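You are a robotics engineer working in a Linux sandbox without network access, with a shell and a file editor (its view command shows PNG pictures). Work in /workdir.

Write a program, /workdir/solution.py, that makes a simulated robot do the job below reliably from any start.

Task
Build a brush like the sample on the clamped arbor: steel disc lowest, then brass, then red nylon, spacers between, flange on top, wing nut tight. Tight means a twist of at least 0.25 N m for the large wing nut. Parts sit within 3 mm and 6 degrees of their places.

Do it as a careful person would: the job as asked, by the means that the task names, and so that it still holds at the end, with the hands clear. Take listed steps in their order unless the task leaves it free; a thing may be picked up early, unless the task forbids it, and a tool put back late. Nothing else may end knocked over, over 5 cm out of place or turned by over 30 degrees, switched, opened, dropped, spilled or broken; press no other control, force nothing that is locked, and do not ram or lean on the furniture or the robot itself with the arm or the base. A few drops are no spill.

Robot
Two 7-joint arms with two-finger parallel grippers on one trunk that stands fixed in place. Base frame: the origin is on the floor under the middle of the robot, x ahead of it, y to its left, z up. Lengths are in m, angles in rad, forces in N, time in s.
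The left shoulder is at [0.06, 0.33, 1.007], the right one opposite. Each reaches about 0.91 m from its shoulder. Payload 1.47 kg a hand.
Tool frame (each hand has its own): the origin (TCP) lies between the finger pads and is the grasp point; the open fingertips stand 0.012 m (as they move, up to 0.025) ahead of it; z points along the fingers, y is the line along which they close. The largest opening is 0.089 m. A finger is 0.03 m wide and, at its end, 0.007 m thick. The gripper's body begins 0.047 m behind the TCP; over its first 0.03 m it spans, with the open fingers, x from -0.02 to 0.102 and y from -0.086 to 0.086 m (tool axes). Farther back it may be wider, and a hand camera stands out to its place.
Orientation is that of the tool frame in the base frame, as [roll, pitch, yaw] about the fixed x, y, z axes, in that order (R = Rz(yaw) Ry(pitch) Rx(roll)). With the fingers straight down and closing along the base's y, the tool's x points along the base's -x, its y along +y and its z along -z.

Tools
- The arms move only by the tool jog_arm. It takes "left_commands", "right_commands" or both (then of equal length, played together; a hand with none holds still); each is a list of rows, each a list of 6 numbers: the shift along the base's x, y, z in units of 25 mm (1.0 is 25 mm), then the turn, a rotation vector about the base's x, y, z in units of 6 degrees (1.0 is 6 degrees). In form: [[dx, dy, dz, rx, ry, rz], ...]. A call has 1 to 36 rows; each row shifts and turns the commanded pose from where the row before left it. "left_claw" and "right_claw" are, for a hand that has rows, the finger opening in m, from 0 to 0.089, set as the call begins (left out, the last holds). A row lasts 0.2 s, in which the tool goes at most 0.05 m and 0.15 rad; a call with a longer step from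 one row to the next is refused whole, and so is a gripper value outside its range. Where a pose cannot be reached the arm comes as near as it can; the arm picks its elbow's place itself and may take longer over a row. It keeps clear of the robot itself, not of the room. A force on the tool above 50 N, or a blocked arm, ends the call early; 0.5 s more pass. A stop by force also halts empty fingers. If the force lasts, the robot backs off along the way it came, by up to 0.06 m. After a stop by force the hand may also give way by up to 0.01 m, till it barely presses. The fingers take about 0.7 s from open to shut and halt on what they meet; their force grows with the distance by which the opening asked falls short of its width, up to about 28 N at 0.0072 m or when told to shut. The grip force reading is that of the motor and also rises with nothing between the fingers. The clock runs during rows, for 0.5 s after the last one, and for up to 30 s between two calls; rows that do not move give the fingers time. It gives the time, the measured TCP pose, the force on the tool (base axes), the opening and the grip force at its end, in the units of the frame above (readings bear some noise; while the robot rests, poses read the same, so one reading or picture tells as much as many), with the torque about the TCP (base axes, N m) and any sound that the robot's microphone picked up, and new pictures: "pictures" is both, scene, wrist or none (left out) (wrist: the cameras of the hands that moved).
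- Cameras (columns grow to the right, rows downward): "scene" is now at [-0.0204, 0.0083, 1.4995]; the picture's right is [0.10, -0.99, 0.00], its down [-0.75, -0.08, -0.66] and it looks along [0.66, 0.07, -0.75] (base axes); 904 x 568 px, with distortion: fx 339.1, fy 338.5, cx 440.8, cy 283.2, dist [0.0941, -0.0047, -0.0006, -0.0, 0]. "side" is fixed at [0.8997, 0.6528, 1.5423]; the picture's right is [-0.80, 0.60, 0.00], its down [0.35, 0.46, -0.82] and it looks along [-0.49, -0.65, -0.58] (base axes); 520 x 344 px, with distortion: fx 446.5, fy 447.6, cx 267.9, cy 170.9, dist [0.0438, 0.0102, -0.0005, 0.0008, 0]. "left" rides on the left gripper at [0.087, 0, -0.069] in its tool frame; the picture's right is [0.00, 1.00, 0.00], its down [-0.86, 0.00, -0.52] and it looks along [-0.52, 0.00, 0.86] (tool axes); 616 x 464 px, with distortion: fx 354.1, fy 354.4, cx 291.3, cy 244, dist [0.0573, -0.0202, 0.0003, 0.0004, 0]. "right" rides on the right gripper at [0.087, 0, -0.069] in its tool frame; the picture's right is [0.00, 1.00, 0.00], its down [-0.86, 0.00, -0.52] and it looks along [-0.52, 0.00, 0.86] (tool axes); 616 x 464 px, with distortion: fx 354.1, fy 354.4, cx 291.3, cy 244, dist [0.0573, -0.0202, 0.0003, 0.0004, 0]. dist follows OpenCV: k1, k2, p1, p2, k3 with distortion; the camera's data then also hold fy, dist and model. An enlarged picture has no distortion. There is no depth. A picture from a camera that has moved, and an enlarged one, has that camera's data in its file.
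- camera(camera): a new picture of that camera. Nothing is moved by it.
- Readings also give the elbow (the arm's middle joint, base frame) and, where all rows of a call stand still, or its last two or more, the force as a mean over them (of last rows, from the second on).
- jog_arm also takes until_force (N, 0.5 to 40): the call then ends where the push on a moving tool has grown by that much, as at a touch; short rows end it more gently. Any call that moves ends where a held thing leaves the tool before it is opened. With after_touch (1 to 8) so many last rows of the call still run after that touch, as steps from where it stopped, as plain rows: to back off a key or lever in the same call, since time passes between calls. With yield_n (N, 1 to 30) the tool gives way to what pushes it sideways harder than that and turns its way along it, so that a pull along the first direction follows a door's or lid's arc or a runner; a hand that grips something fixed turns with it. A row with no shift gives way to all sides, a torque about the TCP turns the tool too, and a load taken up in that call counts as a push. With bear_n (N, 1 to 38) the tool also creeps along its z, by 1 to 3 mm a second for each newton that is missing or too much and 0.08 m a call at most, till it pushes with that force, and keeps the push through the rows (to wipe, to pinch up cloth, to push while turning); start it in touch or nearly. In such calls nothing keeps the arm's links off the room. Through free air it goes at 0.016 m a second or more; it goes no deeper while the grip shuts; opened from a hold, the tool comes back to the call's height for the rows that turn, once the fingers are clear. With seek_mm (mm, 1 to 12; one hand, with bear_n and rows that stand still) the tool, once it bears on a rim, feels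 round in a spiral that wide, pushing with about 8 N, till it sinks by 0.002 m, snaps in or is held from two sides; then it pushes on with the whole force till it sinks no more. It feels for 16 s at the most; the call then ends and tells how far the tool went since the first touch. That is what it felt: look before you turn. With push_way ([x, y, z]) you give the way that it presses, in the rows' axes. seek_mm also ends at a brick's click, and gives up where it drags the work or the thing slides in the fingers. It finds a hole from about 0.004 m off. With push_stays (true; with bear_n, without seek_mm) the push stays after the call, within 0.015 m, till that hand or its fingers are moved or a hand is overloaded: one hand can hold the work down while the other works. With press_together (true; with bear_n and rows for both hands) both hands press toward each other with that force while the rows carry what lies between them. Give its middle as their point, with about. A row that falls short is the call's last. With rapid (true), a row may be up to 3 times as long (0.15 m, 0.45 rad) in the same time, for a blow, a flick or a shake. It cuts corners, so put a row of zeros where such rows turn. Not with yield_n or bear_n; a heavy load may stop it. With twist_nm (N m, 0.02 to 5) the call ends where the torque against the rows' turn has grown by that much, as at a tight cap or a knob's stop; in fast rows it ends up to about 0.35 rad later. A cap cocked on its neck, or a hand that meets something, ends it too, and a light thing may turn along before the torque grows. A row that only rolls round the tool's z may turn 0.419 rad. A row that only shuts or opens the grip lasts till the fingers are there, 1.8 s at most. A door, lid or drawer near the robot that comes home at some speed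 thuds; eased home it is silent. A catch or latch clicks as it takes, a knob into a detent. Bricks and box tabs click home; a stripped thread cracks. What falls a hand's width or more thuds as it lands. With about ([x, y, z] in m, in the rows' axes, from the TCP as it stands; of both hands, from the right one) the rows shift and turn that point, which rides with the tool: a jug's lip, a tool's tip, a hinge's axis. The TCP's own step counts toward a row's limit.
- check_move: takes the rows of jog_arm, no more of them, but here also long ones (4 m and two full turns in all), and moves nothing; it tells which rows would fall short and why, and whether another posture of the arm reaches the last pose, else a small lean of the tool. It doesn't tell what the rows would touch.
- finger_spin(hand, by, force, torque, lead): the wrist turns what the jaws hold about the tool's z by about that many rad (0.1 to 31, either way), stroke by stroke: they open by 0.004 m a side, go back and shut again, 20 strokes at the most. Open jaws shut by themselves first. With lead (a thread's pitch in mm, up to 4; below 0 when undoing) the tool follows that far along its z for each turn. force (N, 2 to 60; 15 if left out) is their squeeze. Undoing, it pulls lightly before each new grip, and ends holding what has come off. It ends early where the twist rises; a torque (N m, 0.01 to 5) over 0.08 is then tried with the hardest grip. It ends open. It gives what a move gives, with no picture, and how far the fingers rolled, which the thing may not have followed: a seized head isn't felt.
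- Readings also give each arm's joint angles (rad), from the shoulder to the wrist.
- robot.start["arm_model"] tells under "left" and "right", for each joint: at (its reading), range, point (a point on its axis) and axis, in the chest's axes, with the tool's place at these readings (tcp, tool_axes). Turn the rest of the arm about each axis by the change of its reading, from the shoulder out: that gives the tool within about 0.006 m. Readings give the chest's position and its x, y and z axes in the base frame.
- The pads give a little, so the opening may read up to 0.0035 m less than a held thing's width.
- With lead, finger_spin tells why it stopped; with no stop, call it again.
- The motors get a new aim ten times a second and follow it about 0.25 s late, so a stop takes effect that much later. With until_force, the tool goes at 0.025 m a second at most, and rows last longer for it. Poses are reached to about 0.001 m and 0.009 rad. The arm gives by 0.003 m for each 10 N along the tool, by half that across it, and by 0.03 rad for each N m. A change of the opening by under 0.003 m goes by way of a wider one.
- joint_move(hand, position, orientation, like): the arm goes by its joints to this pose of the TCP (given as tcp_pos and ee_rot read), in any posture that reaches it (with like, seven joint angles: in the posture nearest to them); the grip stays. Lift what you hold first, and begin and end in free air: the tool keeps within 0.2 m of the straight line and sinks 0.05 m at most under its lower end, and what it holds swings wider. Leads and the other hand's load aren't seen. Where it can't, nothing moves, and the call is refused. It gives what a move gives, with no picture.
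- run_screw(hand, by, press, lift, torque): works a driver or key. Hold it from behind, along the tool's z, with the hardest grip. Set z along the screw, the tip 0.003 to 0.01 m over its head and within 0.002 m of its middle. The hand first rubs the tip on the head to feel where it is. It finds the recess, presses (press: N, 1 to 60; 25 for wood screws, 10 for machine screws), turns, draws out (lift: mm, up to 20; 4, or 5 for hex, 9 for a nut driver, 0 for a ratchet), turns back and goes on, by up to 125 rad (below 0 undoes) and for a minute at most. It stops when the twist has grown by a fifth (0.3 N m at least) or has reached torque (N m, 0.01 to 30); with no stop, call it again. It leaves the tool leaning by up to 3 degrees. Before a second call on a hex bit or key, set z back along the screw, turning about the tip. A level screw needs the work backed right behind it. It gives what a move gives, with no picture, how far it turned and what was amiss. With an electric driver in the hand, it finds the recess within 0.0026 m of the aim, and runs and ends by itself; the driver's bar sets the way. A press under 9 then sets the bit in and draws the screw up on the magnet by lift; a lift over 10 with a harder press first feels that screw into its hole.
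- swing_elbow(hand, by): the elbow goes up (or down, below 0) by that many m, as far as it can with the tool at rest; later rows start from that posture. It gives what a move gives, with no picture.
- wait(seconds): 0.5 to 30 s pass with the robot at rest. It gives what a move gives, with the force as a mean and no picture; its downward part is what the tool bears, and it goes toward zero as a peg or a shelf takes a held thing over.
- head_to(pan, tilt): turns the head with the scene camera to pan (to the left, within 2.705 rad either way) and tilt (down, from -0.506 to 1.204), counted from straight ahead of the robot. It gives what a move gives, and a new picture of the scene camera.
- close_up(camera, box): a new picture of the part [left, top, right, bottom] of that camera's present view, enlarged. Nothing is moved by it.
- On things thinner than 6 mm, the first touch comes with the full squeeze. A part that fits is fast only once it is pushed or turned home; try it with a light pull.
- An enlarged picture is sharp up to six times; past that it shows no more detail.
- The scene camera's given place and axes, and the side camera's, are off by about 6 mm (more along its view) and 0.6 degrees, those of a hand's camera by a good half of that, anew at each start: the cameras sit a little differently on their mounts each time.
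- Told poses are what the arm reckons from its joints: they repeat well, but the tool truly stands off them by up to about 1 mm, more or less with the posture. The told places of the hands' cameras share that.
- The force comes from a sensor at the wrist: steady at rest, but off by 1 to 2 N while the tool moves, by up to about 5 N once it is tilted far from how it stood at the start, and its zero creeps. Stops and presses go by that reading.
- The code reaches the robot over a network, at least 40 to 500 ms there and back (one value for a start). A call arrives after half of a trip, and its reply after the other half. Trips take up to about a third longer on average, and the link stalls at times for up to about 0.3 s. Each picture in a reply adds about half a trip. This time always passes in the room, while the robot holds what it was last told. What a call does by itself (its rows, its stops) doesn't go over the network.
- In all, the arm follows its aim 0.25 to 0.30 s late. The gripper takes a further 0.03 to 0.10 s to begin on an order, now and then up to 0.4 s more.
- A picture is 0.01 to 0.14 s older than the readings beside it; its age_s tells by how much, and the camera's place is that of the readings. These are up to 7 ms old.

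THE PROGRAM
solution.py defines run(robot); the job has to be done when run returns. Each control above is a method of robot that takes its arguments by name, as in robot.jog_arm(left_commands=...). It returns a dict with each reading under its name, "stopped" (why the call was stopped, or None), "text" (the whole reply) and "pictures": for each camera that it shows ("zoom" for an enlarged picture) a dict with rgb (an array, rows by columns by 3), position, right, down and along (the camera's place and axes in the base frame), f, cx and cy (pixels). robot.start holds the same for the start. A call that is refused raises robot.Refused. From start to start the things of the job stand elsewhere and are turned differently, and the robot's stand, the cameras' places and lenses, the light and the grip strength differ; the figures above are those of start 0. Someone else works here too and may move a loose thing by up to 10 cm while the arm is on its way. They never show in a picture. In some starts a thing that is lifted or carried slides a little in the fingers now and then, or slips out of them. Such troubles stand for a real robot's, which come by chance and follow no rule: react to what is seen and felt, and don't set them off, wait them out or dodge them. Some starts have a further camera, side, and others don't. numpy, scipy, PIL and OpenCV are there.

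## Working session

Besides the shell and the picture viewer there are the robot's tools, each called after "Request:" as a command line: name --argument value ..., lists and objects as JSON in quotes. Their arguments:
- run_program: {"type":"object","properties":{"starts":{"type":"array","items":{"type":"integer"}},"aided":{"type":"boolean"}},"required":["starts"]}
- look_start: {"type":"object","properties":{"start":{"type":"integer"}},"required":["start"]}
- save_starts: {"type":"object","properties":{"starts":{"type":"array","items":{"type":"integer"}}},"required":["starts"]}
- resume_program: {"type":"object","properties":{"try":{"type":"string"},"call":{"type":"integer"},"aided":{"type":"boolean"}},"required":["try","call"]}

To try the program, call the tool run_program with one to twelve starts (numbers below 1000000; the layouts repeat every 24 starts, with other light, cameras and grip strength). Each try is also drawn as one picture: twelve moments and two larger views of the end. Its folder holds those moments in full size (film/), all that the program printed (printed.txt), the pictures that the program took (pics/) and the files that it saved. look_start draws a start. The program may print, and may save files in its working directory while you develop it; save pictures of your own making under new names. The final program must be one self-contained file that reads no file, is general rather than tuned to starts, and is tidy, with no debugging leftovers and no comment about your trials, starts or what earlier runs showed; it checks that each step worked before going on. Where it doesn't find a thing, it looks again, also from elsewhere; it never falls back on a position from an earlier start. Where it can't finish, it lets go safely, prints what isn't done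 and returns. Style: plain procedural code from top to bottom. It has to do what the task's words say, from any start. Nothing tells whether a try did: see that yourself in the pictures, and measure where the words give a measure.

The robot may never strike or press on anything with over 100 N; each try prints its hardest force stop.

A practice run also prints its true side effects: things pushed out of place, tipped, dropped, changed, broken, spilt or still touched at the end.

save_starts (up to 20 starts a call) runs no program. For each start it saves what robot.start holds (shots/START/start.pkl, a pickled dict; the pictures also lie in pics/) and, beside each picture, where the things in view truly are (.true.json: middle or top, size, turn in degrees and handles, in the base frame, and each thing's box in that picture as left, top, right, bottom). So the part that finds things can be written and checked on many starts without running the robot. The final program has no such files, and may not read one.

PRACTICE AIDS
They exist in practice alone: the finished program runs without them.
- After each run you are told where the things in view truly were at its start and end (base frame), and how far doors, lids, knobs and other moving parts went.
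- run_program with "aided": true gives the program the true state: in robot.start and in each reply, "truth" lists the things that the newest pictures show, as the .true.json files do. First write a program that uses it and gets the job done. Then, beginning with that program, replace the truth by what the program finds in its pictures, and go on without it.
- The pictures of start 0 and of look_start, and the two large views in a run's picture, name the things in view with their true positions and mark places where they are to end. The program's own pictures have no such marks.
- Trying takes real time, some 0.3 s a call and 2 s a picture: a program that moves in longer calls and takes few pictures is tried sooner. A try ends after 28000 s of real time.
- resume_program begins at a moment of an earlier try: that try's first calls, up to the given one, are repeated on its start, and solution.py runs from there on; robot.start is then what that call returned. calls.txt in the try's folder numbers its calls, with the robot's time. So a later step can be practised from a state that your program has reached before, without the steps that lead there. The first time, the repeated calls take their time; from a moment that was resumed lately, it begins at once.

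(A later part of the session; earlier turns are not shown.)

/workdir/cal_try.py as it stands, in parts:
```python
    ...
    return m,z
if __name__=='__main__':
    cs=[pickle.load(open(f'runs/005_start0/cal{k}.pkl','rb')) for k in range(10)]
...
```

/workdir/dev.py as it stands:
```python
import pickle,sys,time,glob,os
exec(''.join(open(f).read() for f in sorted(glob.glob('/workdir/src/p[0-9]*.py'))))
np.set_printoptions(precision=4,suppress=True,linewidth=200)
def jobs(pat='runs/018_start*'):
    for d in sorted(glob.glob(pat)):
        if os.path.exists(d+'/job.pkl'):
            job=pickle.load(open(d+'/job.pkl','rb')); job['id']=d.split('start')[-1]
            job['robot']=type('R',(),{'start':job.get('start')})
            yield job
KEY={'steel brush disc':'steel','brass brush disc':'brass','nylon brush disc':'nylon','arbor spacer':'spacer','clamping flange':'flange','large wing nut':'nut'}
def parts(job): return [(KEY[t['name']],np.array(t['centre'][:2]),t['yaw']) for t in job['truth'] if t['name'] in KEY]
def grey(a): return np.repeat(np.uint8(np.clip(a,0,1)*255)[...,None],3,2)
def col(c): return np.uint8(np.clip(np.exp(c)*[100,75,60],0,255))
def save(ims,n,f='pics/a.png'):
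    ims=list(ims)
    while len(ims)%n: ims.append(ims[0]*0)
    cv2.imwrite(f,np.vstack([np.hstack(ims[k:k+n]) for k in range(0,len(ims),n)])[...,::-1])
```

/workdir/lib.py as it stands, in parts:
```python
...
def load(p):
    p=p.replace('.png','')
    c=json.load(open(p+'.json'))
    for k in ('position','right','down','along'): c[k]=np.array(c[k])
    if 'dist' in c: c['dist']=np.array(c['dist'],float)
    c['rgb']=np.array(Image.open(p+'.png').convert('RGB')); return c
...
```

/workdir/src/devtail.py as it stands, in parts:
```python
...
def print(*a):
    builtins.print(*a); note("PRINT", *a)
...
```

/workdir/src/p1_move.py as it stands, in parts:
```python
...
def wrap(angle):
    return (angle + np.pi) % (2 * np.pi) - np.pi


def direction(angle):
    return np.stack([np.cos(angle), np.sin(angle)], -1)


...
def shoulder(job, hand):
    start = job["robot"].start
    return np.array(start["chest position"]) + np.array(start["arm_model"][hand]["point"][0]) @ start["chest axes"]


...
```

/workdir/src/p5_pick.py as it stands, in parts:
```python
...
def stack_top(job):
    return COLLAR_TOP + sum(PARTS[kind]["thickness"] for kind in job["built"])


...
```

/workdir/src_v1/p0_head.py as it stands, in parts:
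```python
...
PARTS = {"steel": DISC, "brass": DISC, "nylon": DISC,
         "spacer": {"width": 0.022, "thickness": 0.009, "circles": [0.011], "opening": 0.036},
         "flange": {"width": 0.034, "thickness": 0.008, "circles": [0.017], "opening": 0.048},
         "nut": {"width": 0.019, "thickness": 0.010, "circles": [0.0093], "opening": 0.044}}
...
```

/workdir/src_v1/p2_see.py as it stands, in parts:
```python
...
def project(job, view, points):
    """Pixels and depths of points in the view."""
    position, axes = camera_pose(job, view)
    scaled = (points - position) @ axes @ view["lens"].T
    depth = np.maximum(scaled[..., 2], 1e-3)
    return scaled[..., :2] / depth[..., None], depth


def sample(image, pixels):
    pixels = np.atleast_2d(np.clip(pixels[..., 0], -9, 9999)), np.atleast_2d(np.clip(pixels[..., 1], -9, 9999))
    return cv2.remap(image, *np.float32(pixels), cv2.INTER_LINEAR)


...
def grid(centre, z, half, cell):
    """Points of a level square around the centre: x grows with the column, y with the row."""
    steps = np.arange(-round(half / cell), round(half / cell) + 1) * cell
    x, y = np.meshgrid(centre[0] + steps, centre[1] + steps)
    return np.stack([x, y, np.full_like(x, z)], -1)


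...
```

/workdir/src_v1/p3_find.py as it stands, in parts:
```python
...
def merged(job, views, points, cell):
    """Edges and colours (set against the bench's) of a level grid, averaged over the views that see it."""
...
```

Request:
run_program --starts '[168,170,173,175,182,187]' --aided true

```text
start 168: the program ran to its end; ended at 407 s after 200 calls; force stops 0; side effects: wb brass was dropped, not set down; wb steel was dropped, not set down; picture: runs/028_start168/film.png
truly, at the start (base frame, m): steel brush disc middle [0.479, -0.029, 0.855], turned -123.0 degrees; arbor spacer middle [0.475, -0.191, 0.854], turned -98.0 degrees; brass brush disc middle [0.593, 0.186, 0.855], turned -115.0 degrees; arbor spacer middle [0.469, 0.062, 0.854], turned -167.0 degrees; nylon brush disc middle [0.626, 0.055, 0.855], turned -12.0 degrees; clamping flange middle [0.578, -0.128, 0.854], turned -118.0 degrees; large wing nut middle [0.447, -0.138, 0.861], turned -74.0 degrees; mounted brush sample middle [0.558, -0.319, 0.915], turned -76.0 degrees
truly, at the end (base frame, m): steel brush disc middle [0.637, -0.111, 0.864], turned -147.0 degrees; arbor spacer middle [0.608, -0.168, 0.854], turned -12.0 degrees; brass brush disc middle [0.664, -0.089, 0.855], turned 152.0 degrees; arbor spacer middle [0.626, -0.189, 0.854], turned 161.0 degrees; nylon brush disc middle [0.535, -0.234, 0.855], turned 50.0 degrees; clamping flange middle [0.765, -0.039, 0.854], turned 25.0 degrees; large wing nut middle [0.558, -0.188, 0.861], turned 45.0 degrees; safety goggles middle [0.749, -0.191, 0.887], turned -98.0 degrees; steel bar middle [0.69, 0.13, 0.856], turned -90.0 degrees; wire wheel switch middle [0.817, -0.088, 0.885], turned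 to -0.0 degrees (shut 0.0, open 35.0); steel bar middle [0.74, 0.13, 0.856], turned -87.0 degrees; mounted brush sample middle [0.558, -0.319, 0.915], turned -76.0 degrees
truly, parts that move: wire wheel switch turns from 0 (shut) to 35 (open) degrees: -0 at the start, -0 to -0 on the way, -0 at the end; wire wheel turns from 0 (shut) to 360 (open) degrees: 0 at the start, 0 to 0 on the way, 0 at the end
err RuntimeError('the left arm does not reach [ 0.586 -0.09   1.04 ]')
nut near 0.026 -> ([0.515, -0.124, 0.861], 0, 0.103, 0.088)
nut near 0.034 -> ([0.558, -0.187, 0.861], 0, 0.133, 0.099)
flange near 0.014 -> ([0.765, -0.039, 0.854], 0, 0.171, 0.158)
brass far 0.118 -> ([0.481, -0.031, 0.865], 0, 0.117, 0.001)
brass near 0.019 -> ([0.664, -0.089, 0.855], 180, 0.075, 0.057)
spacer near 0.021 -> ([0.608, -0.168, 0.854], 0, 0.109, 0.095)
err RuntimeError('the left arm does not reach [ 0.566 -0.163  1.04 ]')
nylon near 0.038 -> ([0.535, -0.234, 0.855], 0, 0.185, 0.147)
spacer far 0.105 -> ([0.608, -0.168, 0.854], 0, 0.109, 0.041)
err ValueError('a must be a positive integer unless no samples are taken')
err ValueError('a must be a positive integer unless no samples are taken')
err ValueError('a must be a positive integer unless no samples are taken')
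err ValueError('a must be a positive integer unless no samples are taken')
err ValueError('a must be a positive integer unless no samples are taken')
err ValueError('a must be a positive integer unless no samples are taken')

start 170: the program ran to its end; ended at 600 s after 278 calls; force stops 0; side effects: wb brass on the floor; wb brass was dropped, not set down; wb steel was dropped, not set down; picture: runs/028_start170/film.png
truly, at the start (base frame, m): steel brush disc middle [0.423, 0.046, 0.855], turned -97.0 degrees; arbor spacer middle [0.488, -0.109, 0.854], turned -62.0 degrees; brass brush disc middle [0.478, 0.193, 0.855], turned 1.0 degrees; arbor spacer middle [0.373, 0.128, 0.854], turned -84.0 degrees; nylon brush disc middle [0.629, 0.009, 0.855], turned -88.0 degrees; clamping flange middle [0.459, -0.175, 0.854], turned -3.0 degrees; large wing nut middle [0.377, -0.189, 0.861], turned -64.0 degrees; mounted brush sample middle [0.525, -0.262, 0.915], turned -97.0 degrees; safety goggles middle [0.63, -0.12, 0.887], turned -90.0 degrees; steel bar middle [0.59, 0.18, 0.856], turned -90.0 degrees
truly, at the end (base frame, m): steel brush disc middle [0.494, -0.071, 0.86], turned -153.0 degrees; arbor spacer middle [0.458, 0.059, 0.861], turned -73.0 degrees; brass brush disc middle [0.139, -0.258, 0.005], turned -117.0 degrees; arbor spacer middle [0.684, 0.156, 0.854], turned 38.0 degrees; nylon brush disc middle [0.635, 0.016, 0.855], turned -87.0 degrees; clamping flange middle [0.446, -0.025, 0.854], turned -169.0 degrees; large wing nut middle [0.45, 0.021, 0.861], turned -127.0 degrees; safety goggles middle [0.63, -0.121, 0.887], turned -91.0 degrees; mounted brush sample middle [0.525, -0.262, 0.915], turned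 -97.0 degrees; wire wheel switch middle [0.717, -0.038, 0.885], turned to -0.0 degrees (shut 0.0, open 35.0); steel bar middle [0.59, 0.18, 0.856], turned -90.0 degrees; wire wheel middle [0.8, 0.052, 0.98], turned to 0.0 degrees (shut 0.0, open 360.0); steel bar middle [0.64, 0.18, 0.856], turned -87.0 degrees
truly, parts that move: wire wheel switch turns from 0 (shut) to 35 (open) degrees: -0 at the start, -0 to -0 on the way, -0 at the end; wire wheel turns from 0 (shut) to 360 (open) degrees: 0 at the start, 0 to 0 on the way, 0 at the end
spacer near 0.018 -> ([0.488, -0.109, 0.854], 0, 0.1, 0.118)
spacer near 0.028 -> ([0.455, 0.04, 0.86], 39, 0.063, 0.035)
nut far 0.096 -> ([0.557, 0.027, 0.861], 0, 0.072, 0.082)
nut far 0.061 -> ([0.454, 0.016, 0.861], 0, 0.048, 0.014)
brass near 0.043 -> ([0.516, 0.109, 0.855], 0, 0.12, 0.084)
nylon near 0.039 -> ([0.629, 0.009, 0.855], 0, 0.136, 0.145)
flange near 0.034 -> ([0.626, 0.016, 0.864], 180, 0.134, 0.101)
flange near 0.016 -> ([0.446, -0.025, 0.854], 180, 0.051, 0.036)
nylon near 0.045 -> ([0.634, 0.016, 0.855], 0, 0.142, 0.186)
brass near 0.01 -> ([0.584, 0.024, 0.855], 180, 0.096, 0.086)
brass near 0.01 -> ([0.327, -0.019, 0.855], 0, 0.168, 0.159)
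brass near 0.029 -> ([0.363, -0.033, 0.855], 180, 0.134, 0.105)
steel near 0.016 -> ([0.543, 0.116, 0.855], 0, 0.134, 0.126)
steel near 0.019 -> ([0.543, 0.115, 0.855], 0, 0.133, 0.15)
steel near 0.044 -> ([0.494, -0.071, 0.86], 12, 0.062, 0.018)
brass near 0.04 -> ([0.139, -0.258, 0.005], 0, 0.434, 0.394)

start 173: the program ran to its end; ended at 651 s after 290 calls; force stops 0; side effects: wb flange on the floor; wb steel was dropped, not set down; wb brass was dropped, not set down; picture: runs/028_start173/film.png
truly, at the start (base frame, m): steel brush disc middle [0.422, -0.031, 0.855], turned -96.0 degrees; arbor spacer middle [0.404, -0.2, 0.854], turned -78.0 degrees; brass brush disc middle [0.571, 0.12, 0.855], turned -105.0 degrees; arbor spacer middle [0.541, 0.033, 0.854], turned -102.0 degrees; nylon brush disc middle [0.629, -0.077, 0.855], turned 162.0 degrees; clamping flange middle [0.455, -0.118, 0.854], turned -115.0 degrees; large wing nut middle [0.426, -0.31, 0.861], turned -107.0 degrees; safety goggles middle [0.68, -0.22, 0.887], turned -90.0 degrees; mounted brush sample middle [0.622, -0.361, 0.915], turned -96.0 degrees
truly, at the end (base frame, m): steel brush disc middle [0.741, -0.012, 0.855], turned 71.0 degrees; arbor spacer middle [0.59, -0.108, 0.854], turned 167.0 degrees; brass brush disc middle [0.185, -0.001, 0.051], turned 52.0 degrees; arbor spacer middle [0.713, -0.037, 0.854], turned -102.0 degrees; nylon brush disc middle [0.458, -0.218, 0.855], turned 23.0 degrees; clamping flange middle [0.058, -1.51, 0.017], turned -88.0 degrees; large wing nut middle [0.491, -0.187, 0.859], turned 127.0 degrees; safety goggles middle [0.686, -0.23, 0.887], turned -98.0 degrees; mounted brush sample middle [0.622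, -0.361, 0.915], turned -96.0 degrees; wire wheel switch middle [0.767, -0.138, 0.885], turned to -0.0 degrees (shut 0.0, open 35.0); steel bar middle [0.64, 0.08, 0.856], turned -90.0 degrees; steel bar middle [0.69, 0.08, 0.856], turned -87.0 degrees; wire wheel middle [0.85, -0.048, 0.98], turned to 0.0 degrees (shut 0.0, open 360.0)
truly, parts that move: wire wheel switch turns from 0 (shut) to 35 (open) degrees: -0 at the start, -0 to -0 on the way, -0 at the end; wire wheel turns from 0 (shut) to 360 (open) degrees: 0 at the start, 0 to 0 on the way, 0 at the end
nut far 0.082 -> ([0.382, -0.262, 0.861], 0, 0.223, 0.294)
brass near 0.021 -> ([0.453, -0.037, 0.863], 19, 0.116, 0.097)
steel near 0.017 -> ([0.741, -0.012, 0.855], 0, 0.219, 0.204)
nut far 0.111 -> ([0.423, -0.218, 0.857], 121, 0.163, 0.175)
brass near 0.012 -> ([0.43, -0.072, 0.855], 180, 0.12, 0.11)
spacer near 0.044 -> ([0.59, -0.108, 0.854], 0, 0.046, 0.002)
flange near 0.026 -> ([0.494, -0.187, 0.854], 0, 0.093, 0.067)
nut far 0.074 -> ([0.509, -0.163, 0.858], 110, 0.064, 0.016)
spacer far 0.068 -> ([0.634, -0.121, 0.854], 180, 0.091, 0.023)
nylon near 0.03 -> ([0.663, -0.102, 0.855], 180, 0.119, 0.093)
flange near 0.043 -> ([0.058, -1.51, 0.017], 90, 1.483, 1.459)
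nylon near 0.008 -> ([0.458, -0.218, 0.855], 0, 0.139, 0.133)
brass near 0.029 -> ([0.429, -0.072, 0.855], 180, 0.121, 0.15)
brass near 0.033 -> ([0.523, -0.213, 0.858], 7, 0.106, 0.077)
brass near 0.035 -> ([0.496, 0.03, 0.855], 0, 0.147, 0.113)
brass near 0.021 -> ([0.185, -0.001, 0.051], 0, 0.375, 0.355)

start 175: the program ran to its end; ended at 596 s after 300 calls; force stops 0; side effects: wb brass was dropped, not set down; wb steel was dropped, not set down; picture: runs/028_start175/film.png
truly, at the start (base frame, m): steel brush disc middle [0.536, 0.008, 0.855], turned -79.0 degrees; arbor spacer middle [0.57, -0.179, 0.854], turned -75.0 degrees; brass brush disc middle [0.615, 0.21, 0.855], turned -66.0 degrees; arbor spacer middle [0.566, 0.12, 0.854], turned -108.0 degrees; nylon brush disc middle [0.499, 0.102, 0.855], turned -71.0 degrees; clamping flange middle [0.586, -0.124, 0.854], turned -47.0 degrees; large wing nut middle [0.457, -0.059, 0.861], turned 77.0 degrees
truly, at the end (base frame, m): steel brush disc middle [0.764, 0.015, 0.86], turned -25.0 degrees; arbor spacer middle [0.556, -0.199, 0.854], turned -82.0 degrees; brass brush disc middle [0.537, -0.081, 0.855], turned 15.0 degrees; arbor spacer middle [0.784, 0.033, 0.854], turned -34.0 degrees; nylon brush disc middle [0.574, -0.175, 0.876], turned -128.0 degrees; clamping flange middle [0.719, 0.068, 0.854], turned -56.0 degrees; large wing nut middle [0.613, 0.041, 0.859], turned -121.0 degrees; safety goggles middle [0.735, -0.124, 0.887], turned -92.0 degrees; steel bar middle [0.693, 0.181, 0.856], turned -88.0 degrees; wire wheel switch middle [0.817, -0.038, 0.885], turned to -0.0 degrees (shut 0.0, open 35.0); steel bar middle [0.739, 0.18, 0.856], turned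 -88.0 degrees; mounted brush sample middle [0.651, -0.263, 0.915], turned -91.0 degrees; wire wheel middle [0.9, 0.052, 0.98], turned to 0.0 degrees (shut 0.0, open 360.0)
truly, parts that move: wire wheel switch turns from 0 (shut) to 35 (open) degrees: -0 at the start, -0 to -0 on the way, -0 at the end; wire wheel turns from 0 (shut) to 360 (open) degrees: 0 at the start, 0 to 0 on the way, 0 at the end
spacer near 0.026 -> ([0.775, 0.021, 0.854], 0, 0.182, 0.157)
nut far 0.083 -> ([0.544, 0.09, 0.861], 180, 0.113, 0.042)
nut far 0.097 -> ([0.461, -0.088, 0.857], 121, 0.155, 0.195)
flange near 0.025 -> ([0.439, 0.025, 0.854], 180, 0.16, 0.138)
steel near 0.033 -> ([0.764, 0.015, 0.86], 167, 0.171, 0.144)
flange near 0.035 -> ([0.577, 0.084, 0.854], 0, 0.096, 0.065)
nylon near 0.037 -> ([0.574, -0.175, 0.876], 90, 0.166, 0.142)
nut near 0.043 -> ([0.656, 0.106, 0.859], 90, 0.131, 0.093)
nut near 0.043 -> ([0.646, 0.096, 0.857], 121, 0.118, 0.082)
nut near 0.012 -> ([0.613, 0.041, 0.859], 90, 0.054, 0.046)
flange near 0.035 -> ([0.711, 0.075, 0.854], 180, 0.144, 0.114)
flange near 0.03 -> ([0.717, 0.072, 0.854], 180, 0.147, 0.143)
flange near 0.013 -> ([0.718, 0.07, 0.854], 180, 0.147, 0.16)
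flange near 0.023 -> ([0.719, 0.068, 0.854], 180, 0.146, 0.129)
brass far 0.094 -> ([0.515, 0.037, 0.855], 0, 0.093, 0.001)
brass near 0.007 -> ([0.537, -0.081, 0.855], 180, 0.092, 0.085)

start 182: the program ran to its end; ended at 508 s after 260 calls; force stops 0; side effects: none; picture: runs/028_start182/film.png
truly, at the start (base frame, m): steel brush disc middle [0.385, 0.179, 0.855], turned -59.0 degrees; arbor spacer middle [0.418, -0.047, 0.854], turned -78.0 degrees; brass brush disc middle [0.512, 0.315, 0.855], turned 11.0 degrees; arbor spacer middle [0.433, 0.299, 0.854], turned -65.0 degrees; nylon brush disc middle [0.473, 0.185, 0.855], turned -80.0 degrees; clamping flange middle [0.364, 0.075, 0.854], turned -59.0 degrees; large wing nut middle [0.483, -0.152, 0.861], turned -1.0 degrees; mounted brush sample middle [0.394, -0.176, 0.915], turned -82.0 degrees; steel bar middle [0.59, 0.28, 0.856], turned -90.0 degrees; steel bar middle [0.64, 0.28, 0.856], turned -87.0 degrees; safety goggles middle [0.63, -0.02, 0.887], turned -90.0 degrees; tape measure middle [0.63, 0.5, 0.883], turned -70.0 degrees
truly, at the end (base frame, m): steel brush disc middle [0.385, 0.179, 0.855], turned -59.0 degrees; arbor spacer middle [0.455, 0.089, 0.854], turned -114.0 degrees; brass brush disc middle [0.572, 0.112, 0.855], turned -123.0 degrees; arbor spacer middle [0.67, 0.21, 0.861], turned -138.0 degrees; nylon brush disc middle [0.473, 0.185, 0.855], turned -80.0 degrees; clamping flange middle [0.522, 0.237, 0.854], turned -24.0 degrees; large wing nut middle [0.556, 0.038, 0.861], turned -112.0 degrees; safety goggles middle [0.638, -0.038, 0.887], turned -89.0 degrees; steel bar middle [0.59, 0.28, 0.856], turned -90.0 degrees; wire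 wheel switch middle [0.717, 0.062, 0.885], turned to -0.0 degrees (shut 0.0, open 35.0); steel bar middle [0.64, 0.28, 0.856], turned -87.0 degrees; mounted brush sample middle [0.394, -0.176, 0.915], turned -82.0 degrees; wire wheel middle [0.8, 0.152, 0.98], turned to 0.0 degrees (shut 0.0, open 360.0)
truly, parts that move: wire wheel switch turns from 0 (shut) to 35 (open) degrees: -0 at the start, -0 to -0 on the way, -0 at the end; wire wheel turns from 0 (shut) to 360 (open) degrees: 0 at the start, 0 to 0 on the way, 0 at the end
nut near 0.011 -> ([0.564, 0.033, 0.861], 0, 0.09, 0.079)
nut far 0.094 -> ([0.563, 0.034, 0.861], 0, 0.089, 0.154)
nut near 0.041 -> ([0.56, 0.036, 0.861], 0, 0.085, 0.057)
spacer near 0.011 -> ([0.418, -0.047, 0.854], 0, 0.158, 0.153)
nut far 0.068 -> ([0.556, 0.038, 0.861], 0, 0.081, 0.055)
flange near 0.034 -> ([0.522, 0.237, 0.854], 180, 0.149, 0.127)
nut far 0.116 -> ([0.556, 0.038, 0.861], 0, 0.081, 0.175)
nut far 0.113 -> ([0.556, 0.038, 0.861], 0, 0.081, 0.115)
spacer near 0.043 -> ([0.455, 0.089, 0.854], 0, 0.04, 0.016)
nut near 0.03 -> ([0.556, 0.038, 0.861], 0, 0.081, 0.093)
nut near 0.035 -> ([0.556, 0.038, 0.861], 0, 0.081, 0.048)
brass near 0.037 -> ([0.572, 0.112, 0.855], 0, 0.08, 0.043)
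nut near 0.011 -> ([0.556, 0.038, 0.861], 0, 0.081, 0.07)
spacer near 0.038 -> ([0.455, 0.089, 0.854], 0, 0.04, 0.058)
spacer near 0.009 -> ([0.455, 0.089, 0.854], 0, 0.04, 0.046)
nut far 0.088 -> ([0.556, 0.038, 0.861], 0, 0.081, 0.01)

start 187: the program ran to its end; ended at 492 s after 245 calls; force stops 0; side effects: none; picture: runs/028_start187/film.png
truly, at the start (base frame, m): steel brush disc middle [0.446, 0.133, 0.855], turned -59.0 degrees; arbor spacer middle [0.435, -0.013, 0.854], turned -57.0 degrees; brass brush disc middle [0.5, 0.335, 0.855], turned -85.0 degrees; arbor spacer middle [0.462, 0.228, 0.854], turned 2.0 degrees; nylon brush disc middle [0.547, 0.203, 0.855], turned -108.0 degrees; clamping flange middle [0.647, 0.109, 0.854], turned 170.0 degrees; large wing nut middle [0.48, -0.084, 0.861], turned -65.0 degrees; mounted brush sample middle [0.491, -0.169, 0.915], turned -99.0 degrees; safety goggles middle [0.68, -0.02, 0.887], turned -90.0 degrees
truly, at the end (base frame, m): 
truly, parts that move: wire wheel switch turns from 0 (shut) to 35 (open) degrees: -0 at the start, -0 to -0 on the way, -0 at the end; wire wheel turns from 0 (shut) to 360 (open) degrees: 0 at the start, 0 to 0 on the way, 0 at the end
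nut far 0.084 -> ([0.665, 0.185, 0.861], 180, 0.153, 0.07)
steel near 0.037 -> ([0.618, 0.066, 0.855], 180, 0.077, 0.04)
nut far 0.08 -> ([0.665, 0.185, 0.861], 180, 0.153, 0.222)
nut far 0.079 -> ([0.666, 0.183, 0.861], 180, 0.152, 0.187)
nut far 0.096 -> ([0.666, 0.183, 0.861], 180, 0.152, 0.238)
nut near 0.034 -> ([0.666, 0.182, 0.861], 180, 0.152, 0.144)
nut far 0.106 -> ([0.667, 0.182, 0.861], 180, 0.152, 0.127)
nut near 0.039 -> ([0.667, 0.182, 0.861], 180, 0.152, 0.12)
spacer far 0.083 -> ([0.628, 0.069, 0.864], 0, 0.085, 0.003)
spacer near 0.007 -> ([0.532, 0.161, 0.854], 0, 0.072, 0.066)
spacer near 0.044 -> ([0.628, 0.069, 0.864], 0, 0.085, 0.081)
spacer near 0.038 -> ([0.612, -0.029, 0.861], 89, 0.137, 0.098)
nut near 0.028 -> None
err ValueError('a must be a positive integer unless no samples are taken')
err ValueError('a must be a positive integer unless no samples are taken')
err ValueError('a must be a positive integer unless no samples are taken')
```

```bash
cd /workdir && cat > dr.py <<'EOF'
from dev import *
def unpack(v): return dict(v,rgb=cv2.imdecode(v['jpg'],1),seen=cv2.imdecode(v['mask'],0))
def drops():
    for f in sorted(glob.glob('runs/028*/drops.pkl')):
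        o=pickle.load(open(f,'rb')); job=o['job']; job['views']=[unpack(v) for v in o['survey']]; job['id']=f.split('start')[1][:3]
        job['robot']=type('R',(),{'start':o['start']})
        yield job,[unpack(v) for v in o['views']]
def odd(t): return .8<t['centre'][2] and (5<t['tilt']<175 or t['centre'][2]>.862 or (t['tilt']>5 and 'wing' in t['name']))
EOF
python3 - <<'EOF'
import sys; sys.path.insert(0,'/workdir')
from dr import *
ims=[];done=set()
for job,V in drops():
    cases={}
    for v in V:
        for t in v['truth']:
            if odd(t):
                k=(t['name'],tuple(np.round(t['centre'],2)),t['tilt']//5); d=np.hypot(*(v['position'][:2]-t['centre'][:2]))+v['position'][2]*.1
                if k not in cases or d<cases[k][0]: cases[k]=(d,v,t)
    for d,v,t in cases.values():
        P=grid(t['centre'],job['bench']+.008,.06,.0005)
        im=np.ascontiguousarray(sample(v['rgb'],project(job,v,P)[0])[::-1])
        cv2.putText(im,f"{job['id']} {KEY[t['name']]} {t['tilt']} {d-v['position'][2]*.1:.2f}",(3,14),0,.45,(255,255,0),1); ims.append(im)
print(len(ims)); save(ims,7)
EOF
```

```text
27
```

View /workdir/pics/a.png

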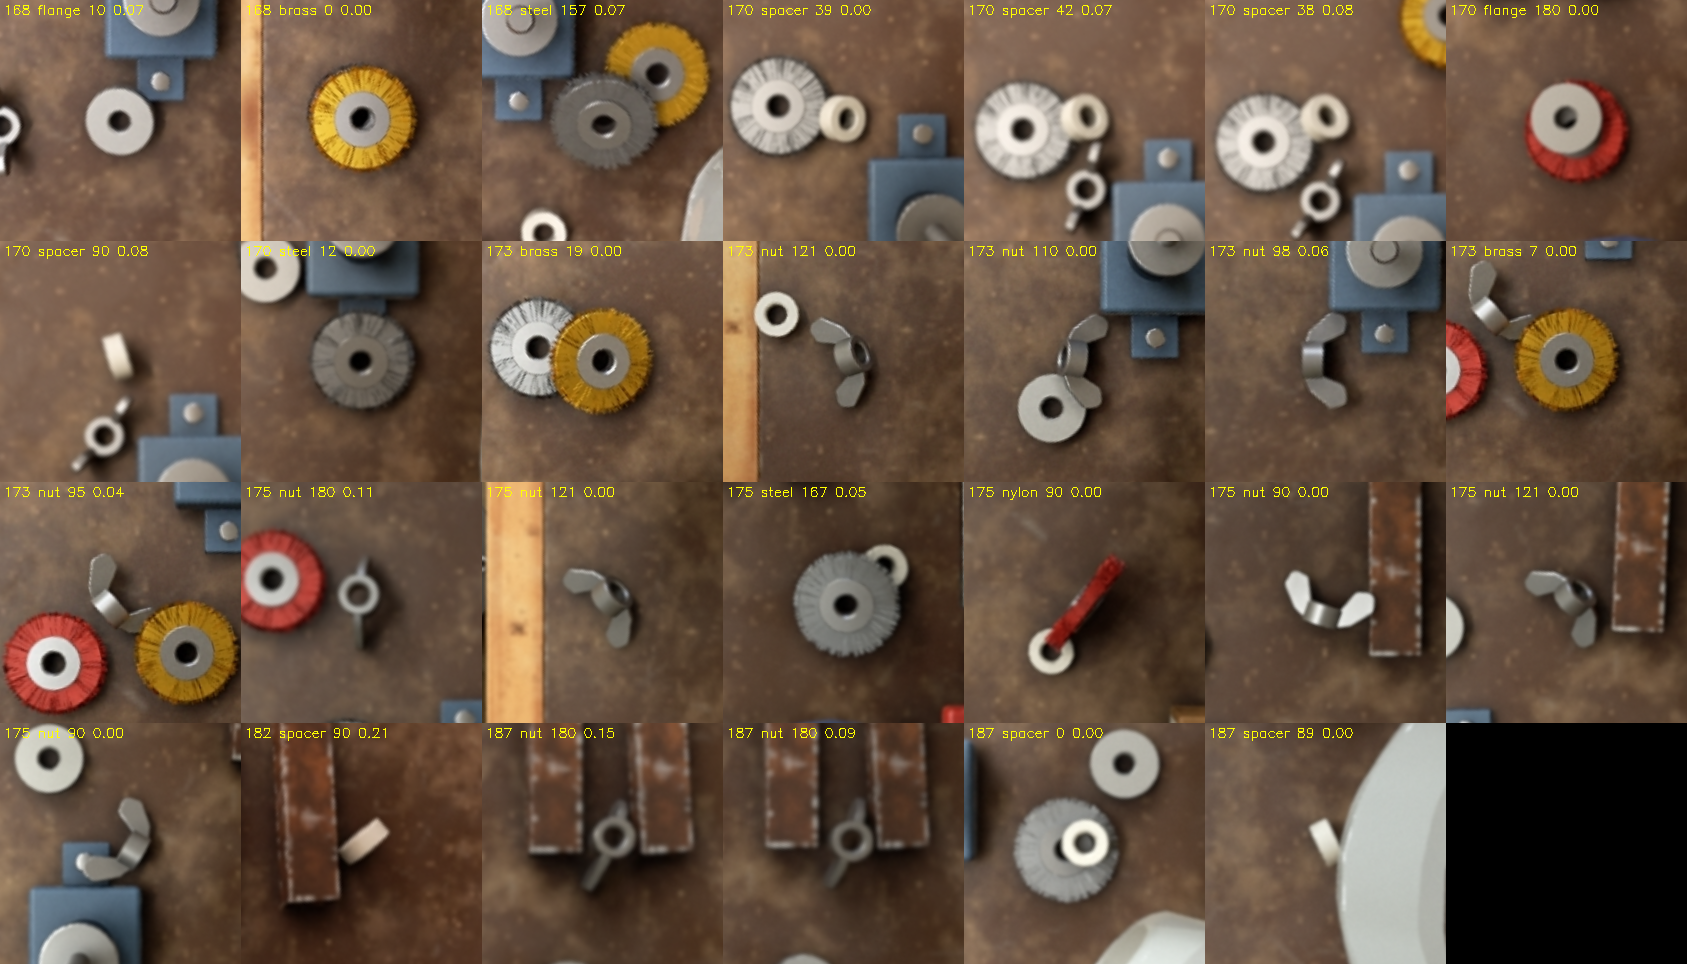

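```bash
cd /workdir && python3 - <<'EOF'
import sys; sys.path.insert(0,'/workdir')
from dr import *
job=pickle.load(open('runs/020_start138/dev.pkl','rb')); job['bench']=job['bench_for']['left']
v=pickle.load(open('runs/021_start138/zoom.pkl','rb')); print(v['position'])
ims=[]
def show(job,v,c,ang):
    G=grid((0,0),0,.03,.0001); R=Rotation.from_rotvec([0,0,ang]).as_matrix()
    P=G@R.T+[c[0],c[1],job['bench']+.005]
    im=np.ascontiguousarray(sample(v['rgb'],project(job,v,P)[0]))
    for k in range(0,601,50): im[k,::3]=(0,255,255) if k==300 else (0,110,110); im[::3,k]=(0,255,255) if k==300 else (0,110,110)
    ims.append(im)
show(job,v,(.656+.004,.048),np.radians(-1))
job=pickle.load(open('runs/022_start160/dev.pkl','rb')); job['bench']=job['bench_for']['right']
v=pickle.load(open('runs/025_start160/top.pkl','rb')); show(job,v,np.array([.387,-.103])+.004*direction(np.radians(166)),np.radians(166))
save(ims,2)
EOF
```

```text
[0.6563 0.0486 1.1431]
```

View /workdir/pics/a.png

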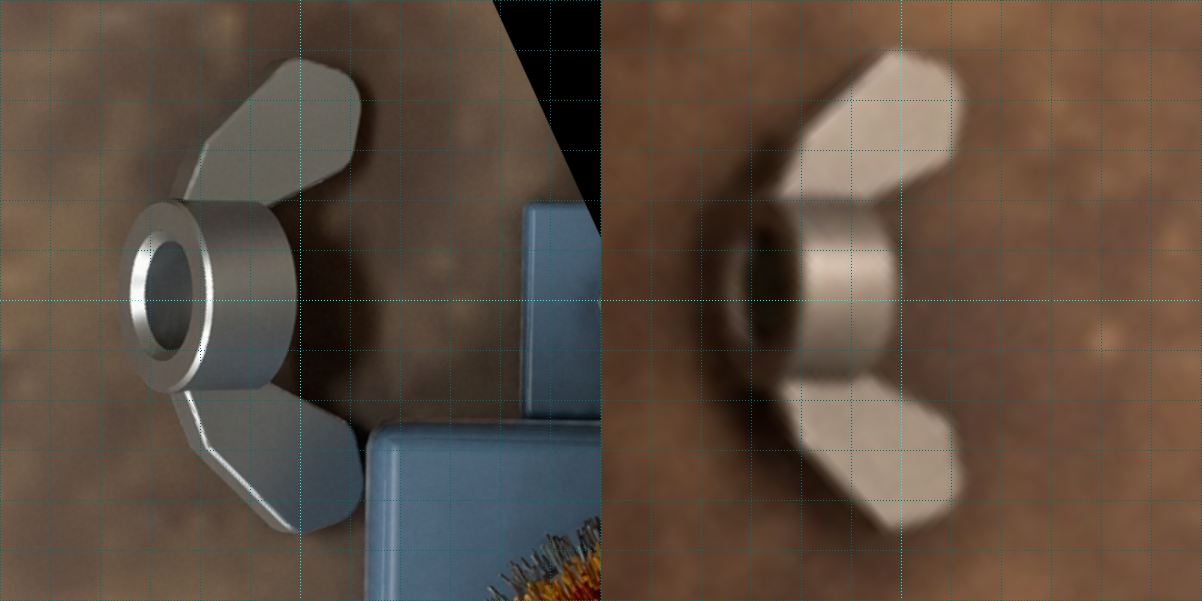

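```bash
cd /workdir && cat > t5.py <<'EOF'
from dr import *
LYING_NUT=[(-0.0, 0.0), (-0.003, 0.0095), (0.005, 0.014), (0.0065, 0.019), (0.005, 0.0222), (-0.0005, 0.0237), (-0.0095, 0.0155), (-0.0125, 0.0095), (-0.016, 0.005)]
def side_shape(kind, angle, cell):
    part = PARTS[kind]
    half = np.array(LYING_NUT if kind == "nut" else [(part["thickness"] / 2, part["width"] / 2), (-part["thickness"] / 2, part["width"] / 2)])
    corners = np.vstack([half, half[::-1] * [1, -1]]) @ [direction(angle), direction(angle + np.pi / 2)]
    size = round(0.031 / cell)
    shape = cv2.fillPoly(np.zeros((2 * size + 1,) * 2, np.uint8), [np.int32((corners / cell + size) * 16)], 255, cv2.LINE_AA, 4)
    return cv2.GaussianBlur(np.float32(shape) / 255, (0, 0), 0.0006 / cell)
def weighted(image, weights): return cv2.filter2D(np.float32(image), -1, np.float32(weights), borderType=cv2.BORDER_CONSTANT)
def find_toppled(job, view, kind, n=3):
    cell = 0.001
    points = grid(view["position"], job["bench"] + 0.007, 0.18, cell)
    edges, colours, _ = merged(job, [view], points, cell)
    red, yellow = colours[..., 0] - colours[..., 1], colours[..., 1] - colours[..., 2]
    own = {"nylon": red > 0.2, "brass": yellow > 0.2}.get(kind, np.abs(red + 0.22) < 0.15)
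    best=0;arg=0;A=0;B=0
    for angle in np.arange(0, 2 * np.pi if kind=="nut" else np.pi, 0.1):
        shape = side_shape(kind, angle, cell)
        rim = (np.gradient(shape, axis=1) + 1j * np.gradient(shape, axis=0)) ** 2
        rim /= np.abs(rim).sum()
        a = (weighted(edges.real, rim.real) + weighted(edges.imag, rim.imag)); b= weighted(own, shape / shape.sum())-weighted(own, (c:=cv2.dilate(shape,np.ones((9,9)))-cv2.dilate(shape,np.ones((3,3))))/c.sum())*.5
        s=np.maximum(a,0)*np.maximum(b,0)
        m=s>best; arg=np.where(m,angle,arg); A=np.where(m,a,A); B=np.where(m,b,B); best=np.maximum(best,s)
    best=np.float32(best*(np.linalg.norm(points[..., :2] - job["arbor"], axis=2) < 0.365)); out=[]
    for _ in range(n):
        r,c=np.unravel_index(best.argmax(),best.shape); out.append((best[r,c],points[r,c,:2],arg[r,c],A[r,c],B[r,c])); cv2.circle(best,(int(c),int(r)),25,0,-1)
    return out
if __name__=="__main__":
  FP=[];t0=time.time();N=0
  for job,V in drops():
    seen=set()
    for i,v in enumerate(V):
        T=v['truth']; key=str([(t['centre'],t['tilt']) for t in T if 60<t['tilt']<150])+str(np.round(v['position'],2))
        if key in seen: continue
        seen.add(key)
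        for kind in ('nut','spacer','flange','nylon','steel','brass'):
            tt=[t for t in T if KEY[t['name']]==kind and 60<t['tilt']<150 and t['centre'][2]>.8]
            R=find_toppled(job,v,kind); N+=1
            for t in tt:
                d=np.hypot(*(v['position'][:2]-t['centre'][:2]))
                hit=[r for r in R if np.hypot(*(r[1]-t['centre'][:2]))<.016]
                if d<.16: print(job['id'],i,kind,t['tilt'],'off %.2f'%d,hit and (np.round([hit[0][0],*hit[0][3:]],2),np.round((hit[0][1]-t['centre'][:2])@[[np.cos(hit[0][2]),-np.sin(hit[0][2])],[np.sin(hit[0][2]),np.cos(hit[0][2])]]*1000,1),round(np.degrees(wrap(2*(hit[0][2]+np.pi/2-np.radians(t['yaw'])))/2))))
            for r in R:
                if not any(np.hypot(*(r[1]-t['centre'][:2]))<.025 for t in tt):
                    P=grid(r[1],job['bench']+.008,.04,.0005); im=np.ascontiguousarray(sample(v['rgb'],project(job,v,P)[0])[::-1])
                    cv2.putText(im,f"{kind} {r[0]:.2f} {r[3]:.2f} {r[4]:.2f}",(3,14),0,.4,(255,255,0),1); FP.append((r[0],kind,im))
  print((time.time()-t0)/N)
  ims=[]
  for kind in ('nut','spacer','flange','steel','nylon','brass'): ims+=[f[2] for f in sorted([f for f in FP if f[1]==kind],key=lambda f:-f[0])[:20:2]]
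  save(ims,10)
EOF
timeout 570 python3 t5.py
```

```text
170 29 spacer 90 off 0.08 (array([0.66, 0.8 , 0.83], dtype=float32), array([-0.8,  3.4]), 0)
170 34 spacer 90 off 0.14 (array([0.65, 0.77, 0.84], dtype=float32), array([-0.4,  4.9]), 0)
170 35 spacer 90 off 0.13 (array([0.47, 0.55, 0.84], dtype=float32), array([3.4, 2.8]), 0)
173 10 nut 121 off 0.00 (array([0.57, 0.62, 0.92], dtype=float32), array([ 3.2, -1.3]), 0)
173 11 nut 121 off 0.10 (array([0.43, 0.52, 0.83], dtype=float32), array([ 3.7, -1.5]), 0)
173 15 nut 121 off 0.16 (array([0.29, 0.35, 0.82], dtype=float32), array([ 4.4, -0.5]), -3)
173 19 nut 110 off 0.06 (array([0.47, 0.59, 0.79], dtype=float32), array([ 2.5, -0.2]), 0)
173 20 nut 110 off 0.00 (array([0.45, 0.54, 0.83], dtype=float32), array([3. , 0.9]), 0)
173 21 nut 110 off 0.10 (array([0.38, 0.51, 0.75], dtype=float32), array([ 2. , -0.2]), 0)
173 27 nut 98 off 0.06 (array([0.52, 0.59, 0.87], dtype=float32), array([2.8, 0.4]), -1)
173 35 nut 95 off 0.09 (array([0.19, 0.32, 0.6 ], dtype=float32), array([-4.9, 11.1]), -51)
173 36 nut 95 off 0.04 []
173 37 nut 95 off 0.08 (array([0.26, 0.36, 0.72], dtype=float32), array([4.2, 1.1]), -7)
173 39 nut 98 off 0.09 (array([0.41, 0.48, 0.84], dtype=float32), array([3.1, 1.5]), 3)
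175 5 nut 121 off 0.15 []
175 6 nut 121 off 0.00 (array([0.52, 0.55, 0.94], dtype=float32), array([3.7, 0.4]), 0)
175 7 nut 121 off 0.10 (array([0.53, 0.56, 0.95], dtype=float32), array([3.2, 0.1]), 0)
175 17 nut 121 off 0.15 []
175 18 nut 121 off 0.14 (array([0.19, 0.31, 0.6 ], dtype=float32), array([ 5.5, -1.3]), 5)
175 18 nylon 90 off 0.00 (array([0.38, 0.44, 0.87], dtype=float32), array([-0.6,  0.6]), 1)
175 19 nylon 90 off 0.06 (array([0.43, 0.5 , 0.87], dtype=float32), array([-0.4,  3.7]), 1)
175 21 nut 90 off 0.13 (array([0.57, 0.63, 0.91], dtype=float32), array([ 4.3, -2.1]), 8)
175 22 nut 90 off 0.00 (array([0.59, 0.69, 0.85], dtype=float32), array([ 3.7, -1.4]), 2)
175 23 nut 90 off 0.10 (array([0.27, 0.43, 0.62], dtype=float32), array([3.3, 1.7]), -3)
175 25 nut 121 off 0.12 (array([0.59, 0.66, 0.89], dtype=float32), array([2.6, 1.2]), -4)
175 26 nut 121 off 0.00 (array([0.58, 0.62, 0.93], dtype=float32), array([3.5, 0. ]), 1)
175 27 nut 121 off 0.10 (array([0.39, 0.44, 0.89], dtype=float32), array([4. , 0.9]), -4)
175 29 nut 90 off 0.05 (array([0.4 , 0.48, 0.85], dtype=float32), array([4.1, 0.7]), -6)
175 30 nut 90 off 0.00 (array([0.48, 0.57, 0.85], dtype=float32), array([ 3.4, -0. ]), 0)
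175 31 nut 90 off 0.10 (array([0.29, 0.47, 0.62], dtype=float32), array([4.2, 1.7]), -11)
187 27 spacer 89 off 0.14 (array([0.64, 0.76, 0.85], dtype=float32), array([ 0.9, -0. ]), 0)
187 28 spacer 89 off 0.00 (array([0.5 , 0.63, 0.8 ], dtype=float32), array([0.5, 1. ]), 0)
187 29 spacer 89 off 0.10 (array([0.43, 0.54, 0.79], dtype=float32), array([ 2.9, -0.1]), 0)
1.1471003698451179
```

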